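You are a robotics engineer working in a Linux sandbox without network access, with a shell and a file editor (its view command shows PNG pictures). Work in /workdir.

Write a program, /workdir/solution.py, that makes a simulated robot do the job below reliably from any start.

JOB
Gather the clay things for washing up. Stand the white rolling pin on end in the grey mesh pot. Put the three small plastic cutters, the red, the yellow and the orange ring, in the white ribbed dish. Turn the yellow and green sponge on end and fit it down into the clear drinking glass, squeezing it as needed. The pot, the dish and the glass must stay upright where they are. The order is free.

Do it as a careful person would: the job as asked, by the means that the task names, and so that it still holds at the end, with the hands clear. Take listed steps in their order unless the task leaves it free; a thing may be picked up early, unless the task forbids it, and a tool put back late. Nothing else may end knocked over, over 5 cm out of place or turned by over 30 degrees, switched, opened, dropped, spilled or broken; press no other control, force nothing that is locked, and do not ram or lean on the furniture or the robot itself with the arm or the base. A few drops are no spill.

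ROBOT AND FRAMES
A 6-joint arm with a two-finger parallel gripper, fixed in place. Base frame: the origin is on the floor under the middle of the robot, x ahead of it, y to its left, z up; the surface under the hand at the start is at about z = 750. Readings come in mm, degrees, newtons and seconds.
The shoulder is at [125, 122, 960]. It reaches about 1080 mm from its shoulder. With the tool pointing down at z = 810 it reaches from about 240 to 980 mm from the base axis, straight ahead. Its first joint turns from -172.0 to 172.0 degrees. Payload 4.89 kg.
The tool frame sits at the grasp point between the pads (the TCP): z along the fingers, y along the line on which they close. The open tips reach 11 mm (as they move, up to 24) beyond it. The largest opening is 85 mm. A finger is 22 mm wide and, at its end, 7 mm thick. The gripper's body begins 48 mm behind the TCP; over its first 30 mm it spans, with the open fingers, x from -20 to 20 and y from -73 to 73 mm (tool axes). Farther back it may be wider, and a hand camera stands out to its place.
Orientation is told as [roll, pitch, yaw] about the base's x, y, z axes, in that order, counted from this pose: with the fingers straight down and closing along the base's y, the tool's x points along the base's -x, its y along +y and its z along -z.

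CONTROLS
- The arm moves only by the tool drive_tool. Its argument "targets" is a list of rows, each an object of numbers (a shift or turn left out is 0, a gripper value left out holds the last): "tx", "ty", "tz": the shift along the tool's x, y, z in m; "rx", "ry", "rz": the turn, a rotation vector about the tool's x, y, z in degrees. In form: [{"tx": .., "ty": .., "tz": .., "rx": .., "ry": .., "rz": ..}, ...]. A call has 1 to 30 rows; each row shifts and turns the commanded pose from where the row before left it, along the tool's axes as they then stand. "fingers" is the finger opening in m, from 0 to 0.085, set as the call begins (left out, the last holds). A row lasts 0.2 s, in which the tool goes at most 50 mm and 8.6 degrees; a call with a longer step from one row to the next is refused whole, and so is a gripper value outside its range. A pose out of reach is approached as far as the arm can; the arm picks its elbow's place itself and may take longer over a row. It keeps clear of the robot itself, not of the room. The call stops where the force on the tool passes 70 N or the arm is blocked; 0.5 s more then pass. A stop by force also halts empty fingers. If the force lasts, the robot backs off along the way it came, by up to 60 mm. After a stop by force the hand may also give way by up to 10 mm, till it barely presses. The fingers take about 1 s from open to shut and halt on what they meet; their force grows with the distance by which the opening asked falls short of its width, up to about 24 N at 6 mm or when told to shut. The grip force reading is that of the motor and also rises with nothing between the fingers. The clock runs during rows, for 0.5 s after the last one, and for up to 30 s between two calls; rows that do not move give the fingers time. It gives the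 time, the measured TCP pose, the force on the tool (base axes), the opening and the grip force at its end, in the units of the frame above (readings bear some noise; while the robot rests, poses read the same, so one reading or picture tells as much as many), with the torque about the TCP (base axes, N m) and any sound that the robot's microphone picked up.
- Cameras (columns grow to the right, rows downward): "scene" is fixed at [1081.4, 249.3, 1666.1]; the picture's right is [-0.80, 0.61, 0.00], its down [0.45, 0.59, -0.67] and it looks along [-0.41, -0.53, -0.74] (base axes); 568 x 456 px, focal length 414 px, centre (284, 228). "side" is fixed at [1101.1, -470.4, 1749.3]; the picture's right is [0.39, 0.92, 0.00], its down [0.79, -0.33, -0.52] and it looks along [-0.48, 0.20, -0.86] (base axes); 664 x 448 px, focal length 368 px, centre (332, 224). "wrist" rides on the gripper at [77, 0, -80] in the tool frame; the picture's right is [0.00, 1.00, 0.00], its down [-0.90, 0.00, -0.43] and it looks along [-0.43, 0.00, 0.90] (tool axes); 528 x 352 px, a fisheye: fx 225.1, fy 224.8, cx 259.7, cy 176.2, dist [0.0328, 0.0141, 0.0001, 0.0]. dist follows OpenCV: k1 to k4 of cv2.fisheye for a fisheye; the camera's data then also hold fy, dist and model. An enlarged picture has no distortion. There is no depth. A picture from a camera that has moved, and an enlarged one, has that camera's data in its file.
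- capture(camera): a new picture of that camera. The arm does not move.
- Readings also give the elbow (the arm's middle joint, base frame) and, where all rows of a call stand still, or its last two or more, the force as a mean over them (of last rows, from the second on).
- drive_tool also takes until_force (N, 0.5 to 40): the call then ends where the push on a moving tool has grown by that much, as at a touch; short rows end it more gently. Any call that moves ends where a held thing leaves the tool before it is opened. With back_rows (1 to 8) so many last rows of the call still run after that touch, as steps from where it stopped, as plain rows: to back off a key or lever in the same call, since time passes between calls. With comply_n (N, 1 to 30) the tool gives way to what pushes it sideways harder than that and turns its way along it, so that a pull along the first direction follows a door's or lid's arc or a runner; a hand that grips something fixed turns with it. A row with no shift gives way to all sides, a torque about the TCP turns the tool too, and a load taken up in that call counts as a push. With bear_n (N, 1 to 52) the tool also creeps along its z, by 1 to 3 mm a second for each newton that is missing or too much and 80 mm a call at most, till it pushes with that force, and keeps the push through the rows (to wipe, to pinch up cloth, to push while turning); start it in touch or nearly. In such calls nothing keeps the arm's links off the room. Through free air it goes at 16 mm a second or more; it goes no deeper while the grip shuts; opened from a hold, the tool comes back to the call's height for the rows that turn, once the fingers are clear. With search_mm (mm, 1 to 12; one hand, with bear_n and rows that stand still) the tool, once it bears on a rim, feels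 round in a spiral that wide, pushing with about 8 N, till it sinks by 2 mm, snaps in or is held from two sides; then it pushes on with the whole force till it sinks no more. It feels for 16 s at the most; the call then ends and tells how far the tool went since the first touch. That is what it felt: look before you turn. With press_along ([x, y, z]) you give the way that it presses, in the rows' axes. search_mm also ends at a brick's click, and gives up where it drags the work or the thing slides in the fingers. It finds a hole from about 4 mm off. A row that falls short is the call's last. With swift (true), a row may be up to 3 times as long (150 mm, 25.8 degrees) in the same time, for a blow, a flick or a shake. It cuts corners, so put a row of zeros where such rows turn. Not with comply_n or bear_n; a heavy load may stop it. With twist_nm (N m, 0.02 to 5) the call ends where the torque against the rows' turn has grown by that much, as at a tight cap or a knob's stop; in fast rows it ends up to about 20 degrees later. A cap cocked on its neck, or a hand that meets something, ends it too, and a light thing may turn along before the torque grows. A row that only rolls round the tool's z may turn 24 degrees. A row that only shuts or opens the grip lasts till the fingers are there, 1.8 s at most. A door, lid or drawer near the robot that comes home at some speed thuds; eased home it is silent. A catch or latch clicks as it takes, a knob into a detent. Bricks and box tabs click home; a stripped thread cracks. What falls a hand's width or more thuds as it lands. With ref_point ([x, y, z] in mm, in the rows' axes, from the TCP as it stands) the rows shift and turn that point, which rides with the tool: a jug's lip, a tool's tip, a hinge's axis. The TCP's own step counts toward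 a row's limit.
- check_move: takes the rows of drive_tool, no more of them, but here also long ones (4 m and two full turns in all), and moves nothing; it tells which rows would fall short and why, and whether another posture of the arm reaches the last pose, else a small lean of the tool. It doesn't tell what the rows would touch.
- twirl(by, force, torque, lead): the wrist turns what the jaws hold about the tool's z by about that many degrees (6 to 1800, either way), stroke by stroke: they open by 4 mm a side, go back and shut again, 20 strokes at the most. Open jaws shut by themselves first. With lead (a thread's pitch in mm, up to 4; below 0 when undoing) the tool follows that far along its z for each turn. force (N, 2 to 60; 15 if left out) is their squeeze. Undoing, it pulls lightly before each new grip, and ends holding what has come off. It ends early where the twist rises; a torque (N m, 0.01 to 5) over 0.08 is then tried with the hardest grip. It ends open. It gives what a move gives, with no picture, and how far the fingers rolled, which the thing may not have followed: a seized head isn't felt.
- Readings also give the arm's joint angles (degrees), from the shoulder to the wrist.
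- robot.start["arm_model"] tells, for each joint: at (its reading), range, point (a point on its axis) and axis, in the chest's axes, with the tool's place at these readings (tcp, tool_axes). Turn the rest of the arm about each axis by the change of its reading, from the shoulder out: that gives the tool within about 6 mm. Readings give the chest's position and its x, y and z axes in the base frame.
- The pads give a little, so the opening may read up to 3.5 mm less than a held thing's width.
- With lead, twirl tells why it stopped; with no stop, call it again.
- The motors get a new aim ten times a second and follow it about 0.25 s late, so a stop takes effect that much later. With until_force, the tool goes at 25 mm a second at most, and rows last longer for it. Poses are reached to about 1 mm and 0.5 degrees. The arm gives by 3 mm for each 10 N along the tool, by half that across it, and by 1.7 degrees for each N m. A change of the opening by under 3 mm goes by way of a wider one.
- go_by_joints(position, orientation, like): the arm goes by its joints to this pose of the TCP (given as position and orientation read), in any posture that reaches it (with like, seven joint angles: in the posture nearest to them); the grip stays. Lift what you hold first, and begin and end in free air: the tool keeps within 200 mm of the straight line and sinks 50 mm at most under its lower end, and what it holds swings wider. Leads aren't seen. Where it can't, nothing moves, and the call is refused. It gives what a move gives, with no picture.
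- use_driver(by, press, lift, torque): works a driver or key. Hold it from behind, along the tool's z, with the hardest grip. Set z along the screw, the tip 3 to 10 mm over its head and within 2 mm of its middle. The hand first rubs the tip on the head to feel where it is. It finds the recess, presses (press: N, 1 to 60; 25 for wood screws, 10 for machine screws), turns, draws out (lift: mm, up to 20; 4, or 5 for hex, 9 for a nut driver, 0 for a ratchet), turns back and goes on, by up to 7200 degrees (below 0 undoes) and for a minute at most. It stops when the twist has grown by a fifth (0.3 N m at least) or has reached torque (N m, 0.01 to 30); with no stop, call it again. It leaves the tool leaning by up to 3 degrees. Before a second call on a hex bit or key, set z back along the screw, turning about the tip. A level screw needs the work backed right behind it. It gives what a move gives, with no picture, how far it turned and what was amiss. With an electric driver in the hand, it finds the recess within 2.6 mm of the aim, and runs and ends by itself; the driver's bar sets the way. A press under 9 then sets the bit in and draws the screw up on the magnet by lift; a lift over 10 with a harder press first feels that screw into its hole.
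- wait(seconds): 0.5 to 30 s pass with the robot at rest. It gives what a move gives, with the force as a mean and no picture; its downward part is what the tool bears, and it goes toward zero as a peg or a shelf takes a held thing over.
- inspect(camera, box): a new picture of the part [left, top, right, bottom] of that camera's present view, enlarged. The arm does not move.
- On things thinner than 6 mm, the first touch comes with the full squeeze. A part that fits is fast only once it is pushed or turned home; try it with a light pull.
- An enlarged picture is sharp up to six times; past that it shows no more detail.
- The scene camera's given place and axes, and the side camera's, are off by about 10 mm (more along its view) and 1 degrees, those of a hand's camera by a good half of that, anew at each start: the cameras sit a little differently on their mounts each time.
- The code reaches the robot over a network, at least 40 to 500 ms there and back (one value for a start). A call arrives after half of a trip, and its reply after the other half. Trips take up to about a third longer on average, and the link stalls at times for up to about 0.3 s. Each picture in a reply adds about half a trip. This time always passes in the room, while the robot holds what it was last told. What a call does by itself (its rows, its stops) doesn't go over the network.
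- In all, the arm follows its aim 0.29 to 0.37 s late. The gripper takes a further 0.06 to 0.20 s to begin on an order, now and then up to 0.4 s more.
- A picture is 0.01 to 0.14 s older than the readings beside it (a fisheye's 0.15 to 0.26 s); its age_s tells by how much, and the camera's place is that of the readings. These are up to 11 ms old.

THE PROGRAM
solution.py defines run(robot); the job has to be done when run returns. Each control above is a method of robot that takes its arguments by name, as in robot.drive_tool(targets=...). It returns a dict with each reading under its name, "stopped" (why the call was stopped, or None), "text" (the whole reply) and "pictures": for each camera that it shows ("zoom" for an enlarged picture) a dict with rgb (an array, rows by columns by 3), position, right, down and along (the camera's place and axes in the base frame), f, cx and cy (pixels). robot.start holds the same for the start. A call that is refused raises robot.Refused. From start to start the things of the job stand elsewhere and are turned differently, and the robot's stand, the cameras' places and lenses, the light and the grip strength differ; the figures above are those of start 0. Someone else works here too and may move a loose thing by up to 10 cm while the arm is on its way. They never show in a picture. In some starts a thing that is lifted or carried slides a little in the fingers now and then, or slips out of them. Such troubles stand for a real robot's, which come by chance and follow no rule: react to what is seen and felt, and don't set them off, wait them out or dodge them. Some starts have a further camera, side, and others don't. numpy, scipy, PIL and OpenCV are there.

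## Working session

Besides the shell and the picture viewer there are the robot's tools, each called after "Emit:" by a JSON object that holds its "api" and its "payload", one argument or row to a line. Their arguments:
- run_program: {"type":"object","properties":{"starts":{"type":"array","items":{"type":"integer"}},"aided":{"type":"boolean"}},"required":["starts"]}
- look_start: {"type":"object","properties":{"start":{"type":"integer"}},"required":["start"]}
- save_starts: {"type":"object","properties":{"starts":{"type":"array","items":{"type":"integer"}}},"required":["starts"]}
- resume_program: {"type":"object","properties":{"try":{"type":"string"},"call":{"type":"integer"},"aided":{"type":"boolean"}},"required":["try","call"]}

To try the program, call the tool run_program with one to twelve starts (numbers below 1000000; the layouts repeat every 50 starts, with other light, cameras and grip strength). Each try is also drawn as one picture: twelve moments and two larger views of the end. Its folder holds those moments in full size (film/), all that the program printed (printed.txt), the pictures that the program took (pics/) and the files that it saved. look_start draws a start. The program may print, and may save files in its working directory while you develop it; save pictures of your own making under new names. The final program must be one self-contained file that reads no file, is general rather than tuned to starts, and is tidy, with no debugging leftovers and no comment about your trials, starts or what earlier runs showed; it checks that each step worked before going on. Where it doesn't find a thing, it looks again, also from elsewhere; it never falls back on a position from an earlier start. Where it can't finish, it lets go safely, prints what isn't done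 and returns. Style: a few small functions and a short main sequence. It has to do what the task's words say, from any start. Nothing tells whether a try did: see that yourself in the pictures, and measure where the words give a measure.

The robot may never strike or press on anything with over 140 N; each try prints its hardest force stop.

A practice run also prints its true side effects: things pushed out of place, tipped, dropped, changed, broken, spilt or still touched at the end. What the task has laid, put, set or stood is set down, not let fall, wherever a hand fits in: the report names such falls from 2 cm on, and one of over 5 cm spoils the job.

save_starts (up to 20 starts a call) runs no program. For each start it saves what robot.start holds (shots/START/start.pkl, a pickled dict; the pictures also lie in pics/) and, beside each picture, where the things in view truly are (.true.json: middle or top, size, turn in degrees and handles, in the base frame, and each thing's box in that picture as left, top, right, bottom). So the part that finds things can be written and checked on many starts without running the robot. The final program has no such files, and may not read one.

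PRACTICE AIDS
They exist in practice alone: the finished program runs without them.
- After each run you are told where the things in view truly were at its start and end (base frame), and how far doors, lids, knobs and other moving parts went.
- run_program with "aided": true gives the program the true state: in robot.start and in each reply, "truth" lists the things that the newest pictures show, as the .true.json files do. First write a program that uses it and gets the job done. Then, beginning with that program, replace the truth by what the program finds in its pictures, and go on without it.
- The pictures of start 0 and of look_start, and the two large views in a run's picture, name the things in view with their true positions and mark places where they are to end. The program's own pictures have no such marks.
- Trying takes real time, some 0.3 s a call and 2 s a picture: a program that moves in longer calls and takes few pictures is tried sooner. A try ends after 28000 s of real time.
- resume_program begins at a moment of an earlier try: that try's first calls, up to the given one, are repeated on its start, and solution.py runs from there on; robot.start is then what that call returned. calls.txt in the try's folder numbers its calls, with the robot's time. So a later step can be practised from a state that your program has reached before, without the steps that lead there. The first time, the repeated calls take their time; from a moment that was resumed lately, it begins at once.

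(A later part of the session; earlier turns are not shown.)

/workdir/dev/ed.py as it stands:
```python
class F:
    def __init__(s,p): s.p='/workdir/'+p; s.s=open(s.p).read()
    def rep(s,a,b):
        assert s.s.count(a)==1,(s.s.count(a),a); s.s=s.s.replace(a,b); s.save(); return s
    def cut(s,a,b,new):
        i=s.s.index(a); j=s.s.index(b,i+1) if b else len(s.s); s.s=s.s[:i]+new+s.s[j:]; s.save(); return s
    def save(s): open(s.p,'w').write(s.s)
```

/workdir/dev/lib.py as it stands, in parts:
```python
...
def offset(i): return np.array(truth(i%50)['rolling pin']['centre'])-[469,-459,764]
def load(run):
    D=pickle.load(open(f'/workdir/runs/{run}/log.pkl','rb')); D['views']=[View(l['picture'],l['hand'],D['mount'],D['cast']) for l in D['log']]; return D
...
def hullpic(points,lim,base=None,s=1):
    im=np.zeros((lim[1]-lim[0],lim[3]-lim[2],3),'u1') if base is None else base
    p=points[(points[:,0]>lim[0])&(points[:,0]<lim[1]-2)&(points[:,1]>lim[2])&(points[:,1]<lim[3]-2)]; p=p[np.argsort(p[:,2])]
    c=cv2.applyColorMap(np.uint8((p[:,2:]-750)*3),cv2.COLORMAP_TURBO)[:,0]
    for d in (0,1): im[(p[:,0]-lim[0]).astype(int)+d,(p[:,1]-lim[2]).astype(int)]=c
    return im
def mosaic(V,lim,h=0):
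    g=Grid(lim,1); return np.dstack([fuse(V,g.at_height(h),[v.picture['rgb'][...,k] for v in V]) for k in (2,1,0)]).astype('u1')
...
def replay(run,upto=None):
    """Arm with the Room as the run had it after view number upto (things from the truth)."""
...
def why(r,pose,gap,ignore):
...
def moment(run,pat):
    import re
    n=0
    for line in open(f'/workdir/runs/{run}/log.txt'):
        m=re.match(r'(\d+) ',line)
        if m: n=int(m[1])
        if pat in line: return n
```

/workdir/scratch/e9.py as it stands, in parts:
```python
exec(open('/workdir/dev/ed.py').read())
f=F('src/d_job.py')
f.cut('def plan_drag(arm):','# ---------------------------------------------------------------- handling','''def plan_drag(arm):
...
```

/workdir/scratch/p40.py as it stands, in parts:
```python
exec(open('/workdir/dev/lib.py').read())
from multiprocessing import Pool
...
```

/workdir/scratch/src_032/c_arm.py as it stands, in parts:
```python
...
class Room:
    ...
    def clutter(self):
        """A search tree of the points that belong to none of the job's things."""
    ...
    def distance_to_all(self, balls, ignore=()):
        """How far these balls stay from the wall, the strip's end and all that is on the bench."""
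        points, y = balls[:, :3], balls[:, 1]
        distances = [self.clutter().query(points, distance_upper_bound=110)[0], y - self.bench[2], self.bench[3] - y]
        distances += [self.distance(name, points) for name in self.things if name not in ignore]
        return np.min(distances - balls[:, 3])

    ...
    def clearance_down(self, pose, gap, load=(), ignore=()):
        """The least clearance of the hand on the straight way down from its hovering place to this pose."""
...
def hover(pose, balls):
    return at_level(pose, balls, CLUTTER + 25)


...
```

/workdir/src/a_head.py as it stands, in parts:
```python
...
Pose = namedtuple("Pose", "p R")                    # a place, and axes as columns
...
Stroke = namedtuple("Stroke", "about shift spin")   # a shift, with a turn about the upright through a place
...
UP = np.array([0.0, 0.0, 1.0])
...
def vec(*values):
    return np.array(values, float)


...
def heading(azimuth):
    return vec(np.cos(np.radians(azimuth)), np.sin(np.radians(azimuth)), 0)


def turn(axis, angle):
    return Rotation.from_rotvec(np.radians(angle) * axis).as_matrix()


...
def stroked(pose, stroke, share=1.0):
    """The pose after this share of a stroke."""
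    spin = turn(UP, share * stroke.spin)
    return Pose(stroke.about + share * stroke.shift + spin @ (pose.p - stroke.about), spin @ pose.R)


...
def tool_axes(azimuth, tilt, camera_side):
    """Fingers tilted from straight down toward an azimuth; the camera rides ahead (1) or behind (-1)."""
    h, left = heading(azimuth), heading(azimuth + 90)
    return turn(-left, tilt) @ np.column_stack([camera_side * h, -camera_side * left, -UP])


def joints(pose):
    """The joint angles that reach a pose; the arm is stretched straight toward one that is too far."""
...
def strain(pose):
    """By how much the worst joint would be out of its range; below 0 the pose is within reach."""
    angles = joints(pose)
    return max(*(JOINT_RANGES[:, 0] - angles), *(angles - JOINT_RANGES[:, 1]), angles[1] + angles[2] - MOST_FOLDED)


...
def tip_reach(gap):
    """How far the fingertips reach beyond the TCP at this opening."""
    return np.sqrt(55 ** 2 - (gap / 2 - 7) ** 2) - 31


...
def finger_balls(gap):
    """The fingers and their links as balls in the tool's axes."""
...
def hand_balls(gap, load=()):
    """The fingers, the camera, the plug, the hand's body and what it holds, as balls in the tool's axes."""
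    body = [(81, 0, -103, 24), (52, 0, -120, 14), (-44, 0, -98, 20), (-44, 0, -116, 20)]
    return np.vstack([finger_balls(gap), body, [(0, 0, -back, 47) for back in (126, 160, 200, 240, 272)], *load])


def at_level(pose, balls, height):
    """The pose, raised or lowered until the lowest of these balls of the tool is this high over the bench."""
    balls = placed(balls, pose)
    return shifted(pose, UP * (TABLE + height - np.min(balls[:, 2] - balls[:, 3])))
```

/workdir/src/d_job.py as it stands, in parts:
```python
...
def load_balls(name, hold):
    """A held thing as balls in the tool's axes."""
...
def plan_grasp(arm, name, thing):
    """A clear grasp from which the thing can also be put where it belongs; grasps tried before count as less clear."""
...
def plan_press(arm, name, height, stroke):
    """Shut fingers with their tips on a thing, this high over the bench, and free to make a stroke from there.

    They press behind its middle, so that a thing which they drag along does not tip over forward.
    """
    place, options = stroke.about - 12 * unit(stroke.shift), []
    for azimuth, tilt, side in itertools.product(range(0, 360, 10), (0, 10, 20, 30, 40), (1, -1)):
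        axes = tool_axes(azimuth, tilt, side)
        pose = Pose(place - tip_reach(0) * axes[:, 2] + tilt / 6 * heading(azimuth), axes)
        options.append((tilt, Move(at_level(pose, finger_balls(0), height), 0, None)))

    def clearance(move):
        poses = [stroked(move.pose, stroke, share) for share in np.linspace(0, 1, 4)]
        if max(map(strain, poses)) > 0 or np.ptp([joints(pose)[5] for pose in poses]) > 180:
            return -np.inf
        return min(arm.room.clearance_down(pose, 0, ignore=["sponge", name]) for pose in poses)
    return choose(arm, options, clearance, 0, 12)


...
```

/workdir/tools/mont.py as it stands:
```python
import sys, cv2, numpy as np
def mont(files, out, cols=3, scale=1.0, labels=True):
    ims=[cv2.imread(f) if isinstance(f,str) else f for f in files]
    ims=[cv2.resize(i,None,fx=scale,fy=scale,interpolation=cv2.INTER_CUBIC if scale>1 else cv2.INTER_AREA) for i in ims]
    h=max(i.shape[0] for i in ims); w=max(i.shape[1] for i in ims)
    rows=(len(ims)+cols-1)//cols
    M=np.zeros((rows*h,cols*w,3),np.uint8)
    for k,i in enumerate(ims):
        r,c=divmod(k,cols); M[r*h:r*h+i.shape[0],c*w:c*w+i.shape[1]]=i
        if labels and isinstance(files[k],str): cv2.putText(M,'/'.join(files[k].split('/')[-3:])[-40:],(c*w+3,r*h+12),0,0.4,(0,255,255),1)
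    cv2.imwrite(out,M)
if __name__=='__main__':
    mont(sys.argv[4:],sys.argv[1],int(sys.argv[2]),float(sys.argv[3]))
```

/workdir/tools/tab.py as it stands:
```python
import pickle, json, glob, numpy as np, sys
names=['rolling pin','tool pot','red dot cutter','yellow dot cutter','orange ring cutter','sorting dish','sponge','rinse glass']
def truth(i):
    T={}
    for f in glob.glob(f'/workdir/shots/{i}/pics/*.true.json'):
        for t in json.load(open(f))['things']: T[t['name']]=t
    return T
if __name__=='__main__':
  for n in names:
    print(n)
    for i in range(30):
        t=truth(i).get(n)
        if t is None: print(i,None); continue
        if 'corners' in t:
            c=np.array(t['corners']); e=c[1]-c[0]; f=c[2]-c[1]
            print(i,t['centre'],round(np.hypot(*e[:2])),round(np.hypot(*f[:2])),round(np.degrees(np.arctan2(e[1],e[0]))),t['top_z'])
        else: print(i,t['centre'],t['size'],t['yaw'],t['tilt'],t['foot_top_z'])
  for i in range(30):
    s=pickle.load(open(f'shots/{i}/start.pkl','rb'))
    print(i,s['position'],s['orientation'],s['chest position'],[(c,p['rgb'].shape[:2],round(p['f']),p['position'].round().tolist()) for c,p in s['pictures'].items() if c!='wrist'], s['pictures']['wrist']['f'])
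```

```bash
cd /workdir && for s in 40 44 32 34 49 37 65; do echo "== $s"; grep -E "plan_drag|draw_nearer|spot sponge|truth sponge|!!|plan_grasp|until_force': 9" runs/034_start$s/log.txt | cut -c1-210 | head -24; done
```

```text
== 40
      truth sponge [1050.0, 247.0, 766.0] None None 782.0
  >> spot sponge = True Find(0.89 [1051.5  247.   766. ] y97 [90 60 32])
  >> plan_grasp sponge = None 
  >> plan_drag = None 
  !! draw_nearer [] there is no room to shift the sponge
  >> spot sponge = True Find(0.90 [1050.5  246.   766. ] y97 [90 60 32])
  >> plan_grasp sponge = None 
  >> plan_drag = [[1050.5  246.   766. ] [-23.3 -86.9   0. ] -40] 
41 t167.1 cpu0.0 rows19 {'until_force': 9} [1028.8, 170.7, 800.1] [0, -30, -30] F [1.7, 1.7, 3.4] gap 0.0 25.8   
      truth sponge [1029.0, 163.0, 766.0] None None 784.0
  >> spot sponge = True Find(0.87 [1028.5  160.8  766. ] y63 [90 60 32])
  >> plan_grasp sponge = [Pose([1018.5  141.2  776.7] z[ 0.29  0.57 -0.77] x[0.35 0.68 0.64]) 76 Pose([10.   0.  31.3] z[-0.64  0.    0.77] x[ 0.77 -0.    0.64])] 
  >> draw_nearer = None 
  >> plan_grasp sponge = [Pose([1018.5  141.2  776.7] z[ 0.29  0.57 -0.77] x[0.35 0.68 0.64]) 76 Pose([10.   0.  31.3] z[-0.64  0.    0.77] x[ 0.77 -0.    0.64])] 
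      truth sponge [1032.0, 164.0, 895.0] None None 914.0
      truth sponge [1059.0, -24.0, 925.0] None None 974.0
      truth sponge [1059.0, -24.0, 871.0] None None 921.0
      truth sponge [1059.0, -24.0, 846.0] None None 895.0
      truth sponge [1058.0, -23.0, 837.0] None None 885.0
      truth sponge [1058.0, -23.0, 808.0] None None 855.0
== 44
      truth sponge [1082.0, 128.0, 766.0] None None 782.0
  >> spot sponge = True Find(0.89 [1083.   128.5  766. ] y81 [90 60 32])
  >> plan_grasp sponge = None 
  >> plan_drag = [[1083.   128.5  766. ] [-16.8 -62.8   0. ] -40] 
32 t109.3 cpu0.0 rows14 {'until_force': 9} [1068.0, 72.5, 800.4] [0, -40, 0] F [0.0, 1.8, 2.2] gap 0.0 24.9   
      truth sponge [1067.0, 68.0, 766.0] None None 783.0
  >> spot sponge = True Find(0.90 [1066.9   66.5  766. ] y45 [90 60 32])
  >> plan_grasp sponge = [Pose([1051.3   50.9  776.7] z[ 0.45  0.45 -0.77] x[0.54 0.54 0.64]) 76 Pose([10.  -0.  31.3] z[-0.64  0.    0.77] x[0.77 0.   0.64])] 
  >> draw_nearer = None 
  >> plan_grasp sponge = [Pose([1051.3   50.9  776.7] z[ 0.45  0.45 -0.77] x[0.54 0.54 0.64]) 76 Pose([10.  -0.  31.3] z[-0.64  0.    0.77] x[0.77 0.   0.64])] 
      truth sponge [1069.0, 68.0, 766.0] None None 783.0
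      truth sponge [1069.0, 69.0, 894.0] None None 913.0
      truth sponge [843.0, -47.0, 928.0] None None 978.0
      truth sponge [843.0, -46.0, 875.0] None None 925.0
      truth sponge [844.0, -47.0, 848.0] None None 898.0
      truth sponge [844.0, -46.0, 837.0] None None 884.0
      truth sponge [844.0, -46.0, 807.0] None None 853.0
== 32
      truth sponge [1058.0, 179.0, 766.0] None None 782.0
  >> spot sponge = True Find(0.93 [1059.  179.  766.] y112 [90 60 32])
  >> plan_grasp sponge = None 
  >> plan_drag = [[1059.  179.  766.] [-10.4  38.6   0. ] 40] 
33 t104.0 cpu0.0 rows9 {'until_force': 9} [1054.2, 204.9, 800.1] [0, -40, 50] F [0.4, -0.7, 3.1] gap 0.1 15.1   
      truth sponge [1051.0, 215.0, 766.0] None None 784.0
  >> spot sponge = True Find(0.89 [1050.2  215.8  766. ] y137 [90 60 32])
  >> plan_grasp sponge = None 
  >> plan_drag = [[1050.2  215.8  766. ] [-28.3  28.3   0. ] 0] 
40 t133.8 cpu0.0 rows9 {'until_force': 9} [1023.9, 236.6, 799.1] [0, 30, 170] F [2.0, -0.8, 3.0] gap 0.1 15.1   
      truth sponge [1025.0, 241.0, 766.0] None None 785.0
      truth sponge [1022.0, 243.0, 766.0] None None 782.0
  >> spot sponge = True Find(0.89 [1022.2  243.2  766. ] y137 [90 60 32])
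  >> plan_grasp sponge = [Pose([1006.1  258.2  776. ] z[ 0.52 -0.48 -0.71] x[ 0.52 -0.48  0.71]) 76 Pose([ 8.5  0.  31.6] z[-0.71  0.    0.71] x[ 0.71 -0.    0.71])] 
  >> draw_nearer = None 
  >> plan_grasp sponge = [Pose([1006.1  258.2  776. ] z[ 0.52 -0.48 -0.71] x[ 0.52 -0.48  0.71]) 76 Pose([ 8.5  0.  31.6] z[-0.71  0.    0.71] x[ 0.71 -0.    0.71])] 
      truth sponge [1025.0, 241.0, 766.0] None None 782.0
      truth sponge [1026.0, 240.0, 895.0] None None 915.0
      truth sponge [893.0, -79.0, 926.0] None None 975.0
      truth sponge [892.0, -80.0, 872.0] None None 922.0
      truth sponge [892.0, -80.0, 846.0] None None 896.0
      truth sponge [892.0, -81.0, 807.0] None None 853.0
      truth sponge [892.0, -80.0, 810.0] None None 857.0
== 34
      truth sponge [1066.0, 157.0, 766.0] None None 782.0
  >> spot sponge = True Find(0.90 [1067.   157.5  766. ] y90 [90 60 32])
  >> plan_grasp sponge = None 
  >> plan_drag = [[1067.   157.5  766. ] [-10.4  38.6   0. ] -40] 
32 t112.0 cpu0.0 rows9 {'until_force': 9} [1045.8, 187.2, 801.1] [0, -30, -20] F [0.6, -0.5, 2.3] gap 0.2 19.4   
      truth sponge [1055.0, 194.0, 766.0] None None 784.0
      truth sponge [1054.0, 197.0, 766.0] None None 782.0
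  >> spot sponge = True Find(0.91 [1055.2  197.3  766. ] y61 [90 60 32])
  >> plan_grasp sponge = [Pose([1044.4  178.1  776.7] z[ 0.31  0.56 -0.77] x[0.37 0.67 0.64]) 76 Pose([10.   0.  31.3] z[-0.64  0.    0.77] x[0.77 0.   0.64])] 
  >> draw_nearer = None 
  >> plan_grasp sponge = [Pose([1044.4  178.1  776.7] z[ 0.31  0.56 -0.77] x[0.37 0.67 0.64]) 76 Pose([10.   0.  31.3] z[-0.64  0.    0.77] x[0.77 0.   0.64])] 
      truth sponge [1058.0, 200.0, 766.0] None None 782.0
      truth sponge [1057.0, 200.0, 894.0] None None 914.0
      truth sponge [905.0, -116.0, 924.0] None None 973.0
      truth sponge [904.0, -115.0, 872.0] None None 922.0
      truth sponge [904.0, -114.0, 845.0] None None 894.0
      truth sponge [903.0, -113.0, 837.0] None None 885.0
      truth sponge [903.0, -114.0, 807.0] None None 852.0
== 49
      truth sponge [1050.0, 79.0, 766.0] None None 782.0
  >> spot sponge = True Find(0.91 [1049.5   79.   766. ] y151 [90 60 32])
  >> plan_grasp sponge = None 
  >> plan_drag = [[1049.5   79.   766. ] [38.6 10.4  0. ] 0] 
32 t95.1 cpu0.0 rows9 {'until_force': 9} [1069.8, 82.0, 800.7] [0, 30, -160] F [-2.3, -0.7, 2.7] gap 0.0 13.4   
      truth sponge [1085.0, 86.0, 766.0] None None 784.0
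  >> spot sponge = True Find(0.91 [1086.3   87.3  766. ] y148 [90 60 32])
  >> plan_grasp sponge = [Pose([1067.5   98.8  776.7] z[ 0.55 -0.34 -0.77] x[ 0.65 -0.4   0.64]) 76 Pose([10.   0.  31.3] z[-0.64 -0.    0.77] x[ 0.77 -0.    0.64])] 
  >> draw_nearer = None 
  >> plan_grasp sponge = [Pose([1067.5   98.8  776.7] z[ 0.55 -0.34 -0.77] x[ 0.65 -0.4   0.64]) 76 Pose([10.   0.  31.3] z[-0.64 -0.    0.77] x[ 0.77 -0.    0.64])] 
      truth sponge [1090.0, 86.0, 766.0] None None 782.0
      truth sponge [1090.0, 86.0, 894.0] None None 914.0
      truth sponge [877.0, -91.0, 926.0] None None 975.0
      truth sponge [877.0, -91.0, 872.0] None None 922.0
      truth sponge [877.0, -91.0, 847.0] None None 896.0
      truth sponge [878.0, -94.0, 838.0] None None 886.0
      truth sponge [878.0, -94.0, 807.0] None None 853.0
== 37
      truth sponge [1028.0, 99.0, 766.0] None None 782.0
  >> spot sponge = True Find(0.87 [1028.    99.5  766. ] y106 [90 60 32])
  >> plan_grasp sponge = None 
  >> plan_drag = [[1028.    99.5  766. ] [-20.   34.6   0. ] 20] 
34 t110.1 cpu0.0 rows9 {'until_force': 9} [1014.5, 122.9, 800.8] [0, -20, 50] F [0.8, -1.1, 2.6] gap 0.0 24.0   
      truth sponge [1012.0, 131.0, 766.0] None None 784.0
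  >> spot sponge = True Find(0.89 [1009.   132.7  766. ] y124 [90 60 32])
  >> plan_grasp sponge = [Pose([996.8 151.  777.5] z[ 0.28 -0.42 -0.87] x[ 0.48 -0.72  0.5 ]) 76 Pose([13.3  0.  30. ] z[-0.5   0.    0.87] x[ 0.87 -0.    0.5 ])] 
  >> draw_nearer = None 
  >> plan_grasp sponge = [Pose([996.8 151.  777.5] z[ 0.28 -0.42 -0.87] x[ 0.48 -0.72  0.5 ]) 76 Pose([13.3  0.  30. ] z[-0.5   0.    0.87] x[ 0.87 -0.    0.5 ])] 
      truth sponge [1012.0, 130.0, 895.0] None None 915.0
      truth sponge [914.0, -88.0, 925.0] None None 974.0
      truth sponge [915.0, -89.0, 872.0] None None 921.0
      truth sponge [914.0, -90.0, 847.0] None None 897.0
      truth sponge [913.0, -91.0, 837.0] None None 884.0
      truth sponge [914.0, -91.0, 807.0] None None 853.0
== 65
      truth sponge [1040.0, -7.0, 766.0] None None 782.0
  >> spot sponge = True Find(0.86 [1039.    -7.5  766. ] y83 [90 60 32])
  >> plan_grasp sponge = None 
  >> plan_drag = [[1039.    -7.5  766. ] [-10.4  38.6   0. ] -20] 
31 t105.0 cpu0.0 rows9 {'until_force': 9} [1025.6, 21.1, 802.0] [0, 20, 140] F [-0.2, -1.5, 2.1] gap 0.0 27.1   
      truth sponge [1030.0, 29.0, 766.0] None None 784.0
  >> spot sponge = True Find(0.87 [1030.2   30.8  766. ] y68 [90 60 32])
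  >> plan_grasp sponge = [Pose([1021.8   10.4  776. ] z[ 0.27  0.65 -0.71] x[0.27 0.65 0.71]) 76 Pose([ 8.5  0.  31.6] z[-0.71  0.    0.71] x[0.71 0.   0.71])] 
  >> draw_nearer = None 
  >> plan_grasp sponge = [Pose([1021.8   10.4  776. ] z[ 0.27  0.65 -0.71] x[0.27 0.65 0.71]) 76 Pose([ 8.5  0.  31.6] z[-0.71  0.    0.71] x[0.71 0.   0.71])] 
      truth sponge [1032.0, 35.0, 893.0] None None 913.0
      truth sponge [997.0, -233.0, 927.0] None None 977.0
      truth sponge [997.0, -233.0, 873.0] None None 923.0
      truth sponge [997.0, -232.0, 846.0] None None 896.0
      truth sponge [996.0, -230.0, 838.0] None None 886.0
      truth sponge [996.0, -230.0, 807.0] None None 854.0
```

View /workdir/runs/034_start40/film.png

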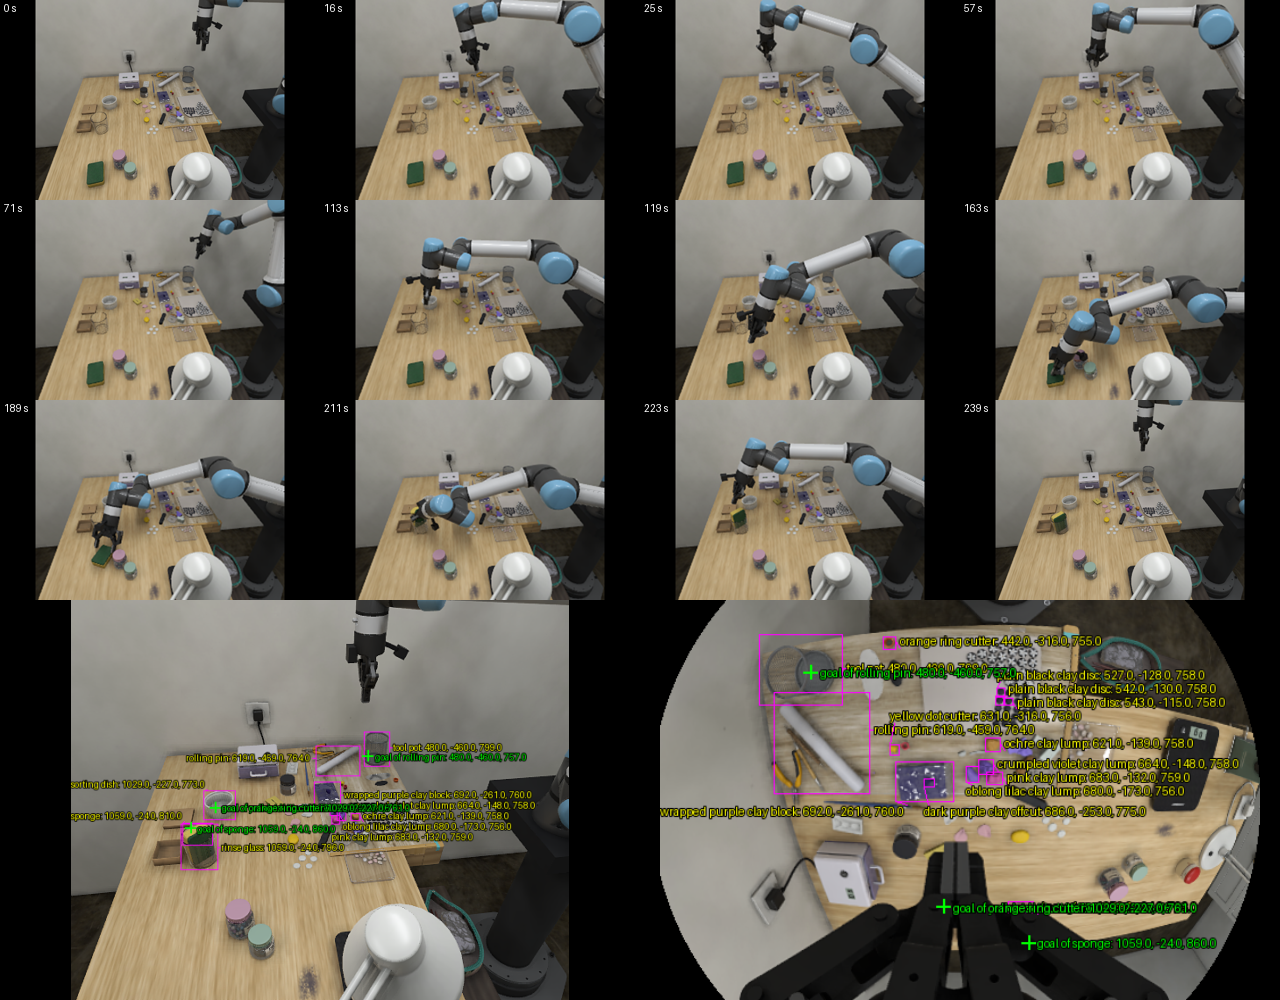

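```bash
cd /workdir && cat dev/lib.py && cat > scratch/p41.py <<'EOF'
exec(open('/workdir/dev/lib.py').read())
from collections import Counter
run='034_start40'
n=moment(run,'spot sponge'); a=replay(run,n); room=a.room; sponge=room.things['sponge']
print(room.bench, sponge, room.things['glass'])
start=Pose(sponge.at, turn(UP, sponge.yaw))
def gr(stroke,share):
    return plan_grasp(a,'sponge',sponge._replace(at=sponge.at+share*stroke.shift,yaw=sponge.yaw+share*stroke.spin))
C=Counter()
for length, azimuth, spin in itertools.product(range(40, 241, 25), range(0, 360, 15), range(-60, 61, 20)):
    stroke = Stroke(sponge.at, length * heading(azimuth), spin)
    way = [load_balls("sponge", stroked(start, stroke, share)) for share in np.linspace(0.1, 1, 10)]
    clear = room.distance_to_all(np.vstack(way), ["sponge"])
    if clear<=2: C['blocked']+=1; continue
    if not gr(stroke,1): C['nogrip']+=1; continue
    p=plan_press(a,'sponge',24,stroke)
    if not p: C['nopress']+=1; print('nopress',length,azimuth,spin,round(clear)); continue
    C['ok']+=1; print('ok',length,azimuth,spin,round(clear))
print(C)
EOF
timeout 550 python3 scratch/p41.py | tail -70
```

```text
import sys,pickle,time,glob,os
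sys.path.insert(0,'/workdir/tools')
from mont import mont
from tab import truth
for _f in sorted(glob.glob('/workdir/src/*.py')): exec(compile(open(_f).read(),_f,'exec'))
NAMES={'pin':'rolling pin','pot':'tool pot','red':'red dot cutter','yellow':'yellow dot cutter','orange':'orange ring cutter','dish':'sorting dish','sponge':'sponge','glass':'rinse glass'}
def offset(i): return np.array(truth(i%50)['rolling pin']['centre'])-[469,-459,764]
def load(run):
    D=pickle.load(open(f'/workdir/runs/{run}/log.pkl','rb')); D['views']=[View(l['picture'],l['hand'],D['mount'],D['cast']) for l in D['log']]; return D
def bgr(v): return v.picture['rgb'][...,::-1].copy()
def hullpic(points,lim,base=None,s=1):
    im=np.zeros((lim[1]-lim[0],lim[3]-lim[2],3),'u1') if base is None else base
    p=points[(points[:,0]>lim[0])&(points[:,0]<lim[1]-2)&(points[:,1]>lim[2])&(points[:,1]<lim[3]-2)]; p=p[np.argsort(p[:,2])]
    c=cv2.applyColorMap(np.uint8((p[:,2:]-750)*3),cv2.COLORMAP_TURBO)[:,0]
    for d in (0,1): im[(p[:,0]-lim[0]).astype(int)+d,(p[:,1]-lim[2]).astype(int)]=c
    return im
def mosaic(V,lim,h=0):
    g=Grid(lim,1); return np.dstack([fuse(V,g.at_height(h),[v.picture['rgb'][...,k] for v in V]) for k in (2,1,0)]).astype('u1')
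class Fake:
    start={'position':[600,-200,1120],'orientation':[0,0,0],'finger_gap':20}
def static_points():
    c='/workdir/scratch/static.npy'
    if not os.path.exists(c):
        D=load('015_start5'); r=Room(); r.start_map(D['views'][1:9])
        for v in D['views'][9:]: r.carve(v)
        for k,t in D['things'].items():
            if k in VESSELS: r.note(k,Find(*t))
        np.save(c,r.clutter().data-offset(5))
    return np.load(c)
def fake(i):
    T=truth(i); off=offset(i); r=Room(); r.points=static_points()+off; r.bench=(265+off[0],1115+off[0],-600+off[1],450+off[1])
    for n in VESSELS: r.note(n,Find(1,vec(*T[NAMES[n]]['centre'][:2],TABLE+VESSELS[n].height),0,None))
    sp=T['sponge']; c=np.array(sp['corners']); e=max((c[1]-c[0],c[2]-c[1]),key=np.linalg.norm)
    r.note('sponge',Find(1,vec(*sp['centre']),np.degrees(np.arctan2(e[1],e[0]))%180,SPONGE))
    r.note('pin',Find(1,vec(*T['rolling pin']['centre']),41,PIN))
    return Arm(Fake,r)
tilt_of=lambda m: None if m is None else round(np.degrees(np.arccos(-m.pose.R[2,2])))
def replay(run,upto=None):
    """Arm with the Room as the run had it after view number upto (things from the truth)."""
    D=load(run); V=D['views']; r=Room(); r.start_map(V[1:9])
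    for v,l in list(zip(V,D['log']))[9:]:
        if upto is not None and l['n']>upto: break
        if 'dist' in v.picture: r.carve(v)
        last=l
    T=last['truth']
    for n in VESSELS: r.note(n,Find(1,vec(*T[NAMES[n]]['centre'][:2],TABLE+VESSELS[n].height),0,None))
    sp=T['sponge']; c=np.array(sp['corners']); e=max((c[1]-c[0],c[2]-c[1]),key=np.linalg.norm)
    r.note('sponge',Find(1,vec(*sp['centre']),np.degrees(np.arctan2(e[1],e[0]))%180,SPONGE))
    r.note('pin',Find(1,vec(*T['rolling pin']['centre']),41,PIN))
    for n,s in (('red',(18,14,13)),('yellow',(16,14,13)),('orange',(18,18,13))):
        if NAMES[n] in T: r.note(n,Find(1,vec(*T[NAMES[n]]['centre'][:2],757),0,s))
    a=Arm(Fake,r); a.D=D; return a
def why(r,pose,gap,ignore):
    top=hover(pose,hand_balls(gap)); best=(np.inf,)
    for p in np.linspace(pose.p,top.p,6):
        q=Pose(p,pose.R); hb=hand_balls(gap); balls=np.vstack([placed(hb,q),forward(joints(q))[1]]); P=balls[:,:3]
        d,k=r.clutter().query(P); ds={'clutter':d,'wall':P[:,1]-r.bench[2],'end':r.bench[3]-P[:,1],**{n:r.distance(n,P) for n in r.things if n not in ignore}}
        for n,x in ds.items():
            x=x-balls[:,3]; j=x.argmin()
            if x[j]<best[0]: best=(round(x[j],1),n,'up',round(p[2]-pose.p[2]),'ball',np.round(hb[j]).tolist() if j<len(hb) else f'arm{j-len(hb)}',np.round(r.clutter().data[k[j]]).tolist() if n=='clutter' else '')
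    return best
def best_grasps(a,name,n=4,thing=None):
    r=a.room; thing=thing or r.things[name]
    L=sorted([(r.clearance_down(m.pose,m.gap,ignore=[name]),c,m) for c,m in grasps(name,thing)],key=lambda x:-x[0])
    for cl,c,m in L[:n]:
        if cl>-1e9: print('   ',name,round(cl,1),'cost',round(c),'tilt',tilt_of(m),'z',np.round(m.pose.R[:,2],2),'x',np.round(m.pose.R[:,0],2),why(r,m.pose,m.gap,[name]))
def moment(run,pat):
    import re
    n=0
    for line in open(f'/workdir/runs/{run}/log.txt'):
        m=re.match(r'(\d+) ',line)
        if m: n=int(m[1])
        if pat in line: return n
nopress 90 120 -60 36
nopress 90 120 -40 37
nopress 90 240 -20 4
ok 90 255 -40 27
nopress 90 270 -40 40
nopress 90 285 -60 45
nopress 90 285 -40 47
nopress 90 300 -60 49
nopress 90 315 -60 51
nopress 115 75 -60 47
nopress 115 90 -60 44
nopress 115 105 -60 45
nopress 115 105 -40 44
nopress 115 120 -60 37
nopress 115 120 -40 38
nopress 115 135 -60 26
nopress 115 240 -40 8
ok 115 255 -60 26
ok 115 255 -40 28
nopress 115 270 -60 39
nopress 115 270 -40 42
nopress 115 285 -60 47
nopress 115 300 -60 50
nopress 140 90 -60 19
nopress 140 105 -60 23
nopress 140 105 -40 20
nopress 140 120 -60 37
nopress 140 120 -40 34
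nopress 140 120 -20 34
nopress 140 135 -60 26
nopress 140 135 -40 25
nopress 140 135 -20 25
nopress 140 240 -60 8
nopress 140 240 -40 6
ok 140 255 -60 27
ok 140 255 -40 28
ok 140 255 60 11
nopress 140 270 60 29
nopress 140 285 60 46
nopress 165 120 -60 16
nopress 165 135 -60 25
nopress 165 135 -40 24
nopress 165 135 -20 25
nopress 165 240 -60 8
nopress 165 240 -40 4
ok 165 255 -60 28
ok 165 255 40 12
ok 165 255 60 12
ok 165 270 40 20
nopress 165 270 60 26
nopress 165 285 60 46
nopress 190 135 -60 24
nopress 190 135 -40 21
nopress 190 135 -20 21
nopress 190 135 0 22
nopress 190 240 -60 7
nopress 190 240 -40 3
ok 190 255 -60 28
ok 190 255 20 16
ok 190 255 40 14
ok 190 255 60 12
nopress 190 285 60 26
nopress 215 240 -60 5
nopress 215 255 -60 19
ok 215 255 20 3
ok 215 255 40 7
ok 215 255 60 2
ok 240 240 -60 5
nopress 240 255 -60 4
Counter({'nogrip': 890, 'blocked': 533, 'nopress': 70, 'ok': 19})
```

```bash
cd /workdir && cat > scratch/p42.py <<'EOF'
exec(open('/workdir/dev/lib.py').read())
run='034_start40'
n=moment(run,'spot sponge'); a=replay(run,n); room=a.room; sponge=room.things['sponge']
print(room.bench, sponge)
place=sponge.at+vec(3,12,0)
L=[]
for azimuth, tilt, side in itertools.product(range(-90, 91, 10), (0, 10, 20, 25, 30,35, 40,45,50,55,60), (1, -1)):
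    axes = tool_axes(azimuth, tilt, side)
    pose = at_level(Pose(place - tip_reach(0) * axes[:, 2] + tilt / 6 * heading(azimuth), axes), finger_balls(0), 24)
    top=hover(pose,hand_balls(0))
    if max(strain(pose),strain(top))<=0:
        L.append((room.clearance_down(pose,0,ignore=['sponge']),azimuth,tilt,side,why(room,pose,0,['sponge']),joints(pose).round()))
for l in sorted(L,key=lambda l:-l[0])[:25]: print(*l)
V=a.D['views']
lim=(800,1200,0,460)
im=mosaic(V[1:9],lim); im2=hullpic(room.clutter().data,lim,im.copy())
cv2.imwrite('scratch/h40.png',cv2.resize(np.hstack([im,im2]),None,fx=1.4,fy=1.4))
EOF
timeout 550 python3 scratch/p42.py | tail -70
```

```text
(np.int64(408), np.int64(1263), np.int64(-600), np.int64(450)) Find(score=1, at=array([1050.,  247.,  766.]), yaw=np.float64(96.41084002023244), size=(90, 60, 32))
22.497104236963438 -10 35 1 (np.float64(22.5), 'clutter', 'up', 0, 'ball', [-5.0, 53.0, -66.0, 11.0], [971.0, 209.0, 828.0]) [  10.   81.   22.  136.  101. -163.]
17.442881586240016 -20 40 1 (np.float64(17.4), 'clutter', 'up', 0, 'ball', [-5.0, 53.0, -66.0, 11.0], [970.0, 217.0, 823.0]) [  12.   83.   19.  138.  110. -154.]
16.27968735865059 -10 40 1 (np.float64(16.3), 'clutter', 'up', 0, 'ball', [-5.0, 53.0, -66.0, 11.0], [971.0, 209.0, 828.0]) [  10.   79.   29.  146.  103. -164.]
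15.771564042529327 20 30 1 (np.float64(15.8), 'clutter', 'up', 0, 'ball', [-44.0, 0.0, -98.0, 20.0], [959.0, 218.0, 828.0]) [  5.  79.  22. 131.  83. 167.]
14.179838049287362 30 30 1 (np.float64(14.2), 'clutter', 'up', 0, 'ball', [-44.0, 0.0, -98.0, 20.0], [971.0, 209.0, 828.0]) [  4.  80.  20. 128.  77. 157.]
13.819102768338478 60 45 1 (np.float64(13.8), 'clutter', 'up', 0, 'ball', [-5.0, -53.0, -66.0, 11.0], [964.0, 223.0, 823.0]) [ -2.  85.  16. 126.  51. 127.]
13.819102768338478 60 45 -1 (np.float64(13.8), 'clutter', 'up', 0, 'ball', [5.0, 53.0, -66.0, 11.0], [964.0, 223.0, 823.0]) [ -2.  85.  16. 126.  51. -53.]
12.448883628416194 -20 45 1 (np.float64(12.4), 'clutter', 'up', 0, 'ball', [-5.0, 53.0, -66.0, 11.0], [967.0, 220.0, 823.0]) [  13.   82.   24.  147.  112. -156.]
10.311025225557106 -10 45 1 (np.float64(10.3), 'clutter', 'up', 0, 'ball', [-5.0, 53.0, -66.0, 11.0], [971.0, 209.0, 828.0]) [  11.   79.   33.  154.  104. -165.]
9.626699760141555 -20 40 -1 (np.float64(9.6), 'clutter', 'up', 0, 'ball', [81.0, 0.0, -103.0, 24.0], [915.0, 279.0, 808.0]) [ 12.  83.  19. 138. 110.  26.]
7.52559843822975 50 40 1 (np.float64(7.5), 'clutter', 'up', 0, 'ball', [-44.0, 0.0, -98.0, 20.0], [968.0, 191.0, 828.0]) [ -0.  80.  24. 132.  60. 138.]
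7.247755230666783 60 50 1 (np.float64(7.2), 'clutter', 'up', 0, 'ball', [-5.0, -53.0, -66.0, 11.0], [967.0, 220.0, 823.0]) [ -3.  84.  20. 133.  47. 129.]
7.247755230666783 60 50 -1 (np.float64(7.2), 'clutter', 'up', 0, 'ball', [5.0, 53.0, -66.0, 11.0], [967.0, 220.0, 823.0]) [ -3.  84.  20. 133.  47. -51.]
6.836054973552152 20 35 1 (np.float64(6.8), 'clutter', 'up', 0, 'ball', [-44.0, 0.0, -98.0, 20.0], [959.0, 218.0, 828.0]) [  5.  77.  31. 142.  81. 168.]
6.558375479417652 40 35 1 (np.float64(6.6), 'clutter', 'up', 0, 'ball', [-44.0, 0.0, -98.0, 20.0], [971.0, 197.0, 828.0]) [  2.  79.  24. 132.  69. 147.]
5.870019064499747 30 35 1 (np.float64(5.9), 'clutter', 'up', 0, 'ball', [-44.0, 0.0, -98.0, 20.0], [968.0, 209.0, 828.0]) [  3.  77.  29. 138.  75. 158.]
5.4961884275934025 -20 45 -1 (np.float64(5.5), 'clutter', 'up', 0, 'ball', [81.0, 0.0, -103.0, 24.0], [915.0, 279.0, 808.0]) [ 13.  82.  24. 147. 112.  24.]
3.986222218498188 10 30 -1 (np.float64(4.0), 'clutter', 'up', 0, 'ball', [81.0, 0.0, -103.0, 24.0], [932.0, 218.0, 828.0]) [  7.  80.  22. 131.  88.  -3.]
3.44399431500716 -10 35 -1 (np.float64(3.4), 'clutter', 'up', 0, 'ball', [81.0, 0.0, -103.0, 24.0], [915.0, 270.0, 813.0]) [ 10.  81.  22. 136. 101.  17.]
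1.588460807258567 50 45 1 (np.float64(1.6), 'clutter', 'up', 0, 'ball', [-44.0, 0.0, -98.0, 20.0], [970.0, 187.0, 823.0]) [ -1.  80.  28. 140.  57. 139.]
1.05307520774495 50 50 -1 (np.float64(1.1), 'clutter', 'up', 21, 'ball', [81.0, 0.0, -103.0, 24.0], [955.0, 175.0, 818.0]) [ -2.  80.  31. 148.  53. -39.]
0.864539805597687 60 55 1 (np.float64(0.9), 'clutter', 'up', 0, 'ball', [-5.0, -53.0, -66.0, 11.0], [967.0, 220.0, 823.0]) [ -4.  85.  22. 140.  43. 131.]
0.864539805597687 60 55 -1 (np.float64(0.9), 'clutter', 'up', 0, 'ball', [5.0, 53.0, -66.0, 11.0], [967.0, 220.0, 823.0]) [ -4.  85.  22. 140.  43. -49.]
0.45327393844743114 50 45 -1 (np.float64(0.5), 'clutter', 'up', 0, 'ball', [81.0, 0.0, -103.0, 24.0], [955.0, 175.0, 818.0]) [ -1.  80.  28. 140.  57. -41.]
-0.00952912280801499 50 40 -1 (np.float64(-0.0), 'clutter', 'up', 0, 'ball', [81.0, 0.0, -103.0, 24.0], [955.0, 175.0, 818.0]) [ -0.  80.  24. 132.  60. -42.]
```

View /workdir/scratch/h40.png

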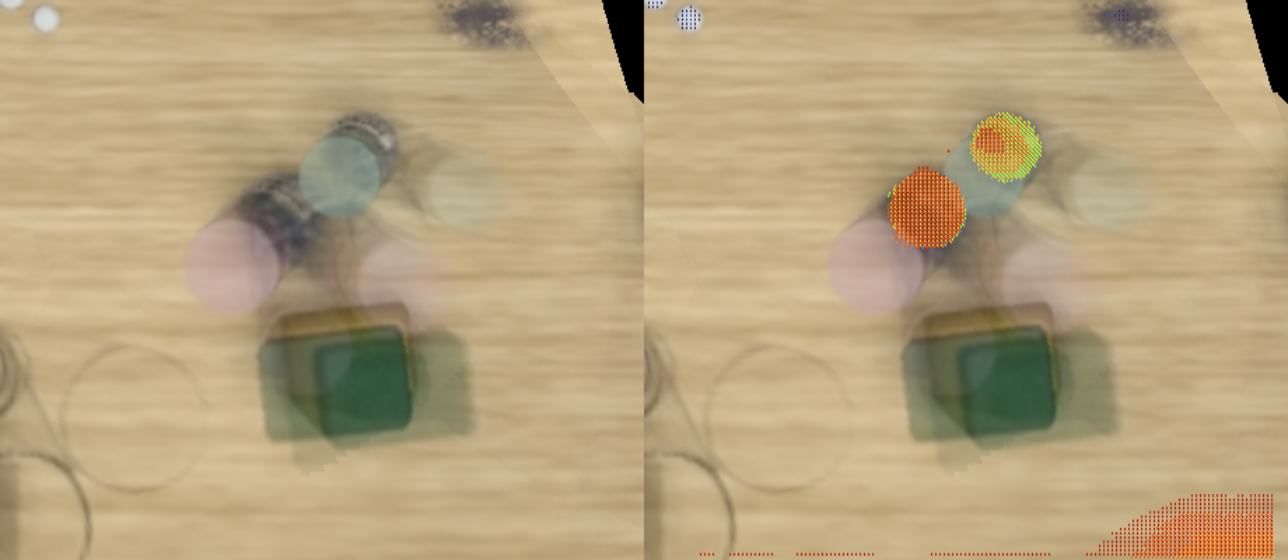

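```bash
cd /workdir && python3 - <<'EOF'
exec(open('/workdir/dev/ed.py').read())
F('src/d_job.py').rep('itertools.product(range(0, 360, 10), (0, 10, 20, 30, 40), (1, -1)):\n        axes = tool_axes(azimuth, tilt, side)\n        pose = Pose(place - tip','itertools.product(range(0, 360, 10), (0, 10, 20, 25, 30, 35, 40), (1, -1)):\n        axes = tool_axes(azimuth, tilt, side)\n        pose = Pose(place - tip')
EOF
timeout 550 python3 scratch/p41.py | grep -v nopress\ ; python3 - <<'EOF'
import pickle
s=pickle.load(open('/workdir/shots/0/start.pkl','rb'))
for j in s['arm_model']['joints'] if 'joints' in s['arm_model'] else s['arm_model'].items(): print(j)
EOF
```

```text
(np.int64(408), np.int64(1263), np.int64(-600), np.int64(450)) Find(score=1, at=array([1050.,  247.,  766.]), yaw=np.float64(96.41084002023244), size=(90, 60, 32)) Find(score=1, at=array([1059.,  -24.,  842.]), yaw=0, size=None)
ok 65 300 -40 49
ok 90 255 -40 27
ok 90 285 -40 47
ok 115 255 -60 26
ok 115 255 -40 28
ok 140 255 -60 27
ok 140 255 -40 28
ok 140 255 60 11
ok 165 240 -60 8
ok 165 240 -40 4
ok 165 255 -60 28
ok 165 255 40 12
ok 165 255 60 12
ok 165 270 40 20
ok 190 135 0 22
ok 190 240 -40 3
ok 190 255 -60 28
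ok 190 255 20 16
ok 190 255 40 14
ok 190 255 60 12
ok 215 255 20 3
ok 215 255 40 7
ok 215 255 60 2
ok 240 240 -60 5
ok 240 255 -60 4
Counter({'nogrip': 890, 'blocked': 533, 'nopress': 64, 'ok': 25})
('at', [-28.26, -3.76, 0.0, 105.75, 101.99, 90.0, -28.24])
('range', [[-170.0, 170.0], [-95.0, 112.0], [0.0, 0.0], [2.0, 164.0], [-66.0, 273.0], [-170.0, 170.0], [-175.0, 175.0]])
('point', [[60.0, 0.0, 0.0], [125.3, 121.6, 0.0], [125.3, 121.6, 0.0], [38.7, 19.4, 424.1], [376.5, -162.2, 342.7], [436.6, -50.3, 342.7], [524.7, -97.6, 242.7]])
('axis', [[0.0, 0.0, 1.0], [0.4734, 0.8808, 0.0], [0.0, 0.0, 0.0], [0.4734, 0.8808, 0.0], [-0.4734, -0.8808, 0.0], [-0.8808, 0.4734, 0.0], [0.0, -0.0001, -1.0]])
('slides', [False, False, False, False, False, False, False])
('tcp', [524.7, -97.6, 100.6])
('tool_axes', [[-1.0, 0.0003, 0.0], [0.0003, 1.0, -0.0001], [0.0, -0.0001, -1.0]])
```

```bash
cd /workdir && cat scratch/cover.py | head -40; ls runs/*/log.pkl | awk -F/ '{print $2}' | tr '\n' ' '; nproc; cat > scratch/dist.py <<'EOF'
exec(open('/workdir/dev/lib.py').read())
R=[]
for i in range(50):
    try:
        T=truth(i); s=np.array(T['sponge']['centre']); o=offset(i); g=np.array(T['rinse glass']['centre'])
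        R.append((np.hypot(*s[:2]),i,s[:2],o[:2],(s-o)[:2],g[:2]))
    except Exception as e: print(i,e)
for r in sorted(R,key=lambda r:-r[0])[:22]: print(round(r[0]),*r[1:])
A=np.array([r[4] for r in R]); print(A.min(0),A.max(0))
EOF
timeout 200 python3 scratch/dist.py
```

```text
exec(open('/workdir/dev/lib.py').read())
from multiprocessing import Pool
def static():
    c='/workdir/scratch/static2.npy'
    if not os.path.exists(c):
        P=[]
        for run in ('017_start1','017_start14','015_start5','017_start12'):
            a=replay(run,30); P.append(a.room.clutter().data-offset(int(run.split('start')[1])))
        keep=np.sum([cKDTree(Q).query(P[0])[0]<5 for Q in P[1:]],axis=0)>=2
        np.save(c,P[0][keep])
    return np.load(c)
S=static(); TS=[(truth(i),offset(i)) for i in range(30)]; tree=cKDTree(S[:,:2])
def layout(seed):
    rng=np.random.default_rng(seed)
    while True:
        off=vec(rng.choice([0,50,100,150]),rng.choice([-200,-50,-50,0,0,0,50,50,100]),0); r=Room(); r.points=S+off; r.bench=(258+off[0],1113+off[0],-600+off[1],450+off[1])
        def pos(n,j,idx=None):
            while True:
                T,o=TS[rng.choice(idx or range(30))]
                if NAMES[n] in T: return vec(*T[NAMES[n]]['centre'])-o+off+vec(*rng.normal(0,j,2),0)
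        for n in VESSELS: r.things[n]=Find(1,vec(*pos(n,4 if n=='pot' else 15)[:2],TABLE+VESSELS[n].height),0,None)
        r.things['pin']=Find(1,vec(469,-459,764)+off,41,PIN)
        r.things['sponge']=Find(1,pos('sponge',20),rng.uniform(0,180),SPONGE)
        r.things['orange']=Find(1,vec(*pos('orange',6,[1,2,9] if seed%2 else None)[:2],757),rng.uniform(0,180),(19,18,13))
        r.things['red']=Find(1,vec(474,-293,757)+off,90,(18.5,14.5,13)); r.things['yellow']=Find(1,vec(481,-316,757)+off,165,(16,15,13))
        t=r.things; sb=np.array(load_balls('sponge',Pose(t['sponge'].at,turn(UP,t['sponge'].yaw))))
        ok=all(np.hypot(*(t[n].at-SHOULDER)[:2])<1040 for n in t) and np.linalg.norm((t['dish'].at-t['glass'].at)[:2])>115
        ok=ok and all(tree.query(t[n].at[:2]-off[:2])[0]>VESSELS[n].radius+12 for n in ('dish','glass')) and tree.query(sb[:,:2]-off[:2])[0].min()>16+15
        ok=ok and all(np.hypot(*(sb[:,:2]-t[n].at[:2]).T).min()>VESSELS[n].radius+16+20 for n in VESSELS) and np.linalg.norm((t['pot'].at-t['orange'].at)[:2])>64 and r.distance('pin',t['orange'].at[None])[0]>24 and tree.query(t['orange'].at[:2]-off[:2])[0]>18
        if ok: return Arm(Fake,r),off
def check(seed):
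    a,off=layout(seed); r=a.room; t=r.things; bad=[]; info=[]
    for n in CUTTERS:
        g=plan_grasp(a,n,t[n])
        if not g: bad.append(n); continue
        if n=='orange': info.append(f"ring {r.clearance_down(g.pose,g.gap,ignore=[n]):.0f}")
        del t[n]; m=plan_release(a,n,g.hold,17 if n=='orange' else 13)
        if not m: bad.append('rel '+n); continue
        p=m.pose.p+m.pose.R@g.hold.p; r.note(n,Find(0,vec(*p[:2],757),0,(14,14,14)))
    if not plan_grasp(a,'sponge',t['sponge']):
010_start27 010_start5 011_start14 012_start14 015_start14 015_start2 015_start5 017_start1 017_start12 017_start14 017_start15 017_start2 017_start28 019_start1 019_start12 019_start15 019_start2 019_start28 019_start3 020_start12 020_start23 020_start25 020_start28 020_start4 020_start9 021_start12 021_start23 021_start28 021_start54 021_start55 021_start9 022_start23 022_start4 022_start62 022_start78 022_start9 023_start56 023_start57 023_start58 023_start60 023_start61 023_start63 023_start66 023_start67 024_start68 024_start69 024_start70 026_start50 026_start71 026_start72 026_start74 026_start76 026_start77 027_start51 027_start52 027_start55 027_start65 027_start75 027_start79 029_start32 029_start38 030_start32 031_start115 031_start82 031_start84 031_start87 031_start89 033_start40 033_start44 034_start32 034_start34 034_start37 034_start40 034_start44 034_start49 034_start65 2
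30 'sponge'
31 'sponge'
32 'sponge'
33 'sponge'
34 'sponge'
35 'sponge'
36 'sponge'
37 'sponge'
38 'sponge'
39 'sponge'
40 'sponge'
41 'sponge'
42 'sponge'
43 'sponge'
44 'sponge'
45 'sponge'
46 'sponge'
47 'sponge'
48 'sponge'
49 'sponge'
1084 28 [1040.  306.] [150.  50.] [890. 256.] [781. 168.]
1061 12 [1059.   67.] [150.   0.] [909.  67.] [886. -47.]
1040 15 [1040.   -7.] [150. -50.] [890.  43.] [ 997. -231.]
1034 25 [1013.  209.] [100.   0.] [913. 209.] [1004.   54.]
1021 23 [1014.  123.] [50.  0.] [964. 123.] [912. -98.]
1005 2 [1004.  -37.] [100.  50.] [904. -87.] [889.  61.]
990 8 [966. 215.] [ 50. -50.] [916. 265.] [ 792. -133.]
968 14 [957. 143.] [50.  0.] [907. 143.] [863. -64.]
965 17 [965.  14.] [100.   0.] [865.  14.] [843. -30.]
962 26 [953. 132.] [50.  0.] [903. 132.] [ 925. -104.]
961 11 [949. 153.] [50.  0.] [899. 153.] [833. -76.]
956 27 [931. 218.] [  0. 100.] [931. 118.] [774.  43.]
952 5 [ 946. -104.] [   0. -200.] [946.  96.] [ 782. -210.]
943 9 [938.  94.] [100.  50.] [838.  44.] [708. 150.]
921 24 [920.  31.] [150.   0.] [770.  31.] [1045. -189.]
905 1 [904.  47.] [100.   0.] [804.  47.] [ 984. -267.]
861 6 [860. -34.] [0. 0.] [860. -34.] [744.  43.]
841 16 [837. -85.] [100. -50.] [737. -35.] [985.  22.]
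816 21 [815.  44.] [150. -50.] [665.  94.] [965.   9.]
807 0 [803.  84.] [0. 0.] [803.  84.] [850. -57.]
791 29 [785.  95.] [50. 50.] [735.  45.] [887. 143.]
760 22 [750. 122.] [50.  0.] [700. 122.] [915. -60.]
[599. -87.] [964. 265.]
```

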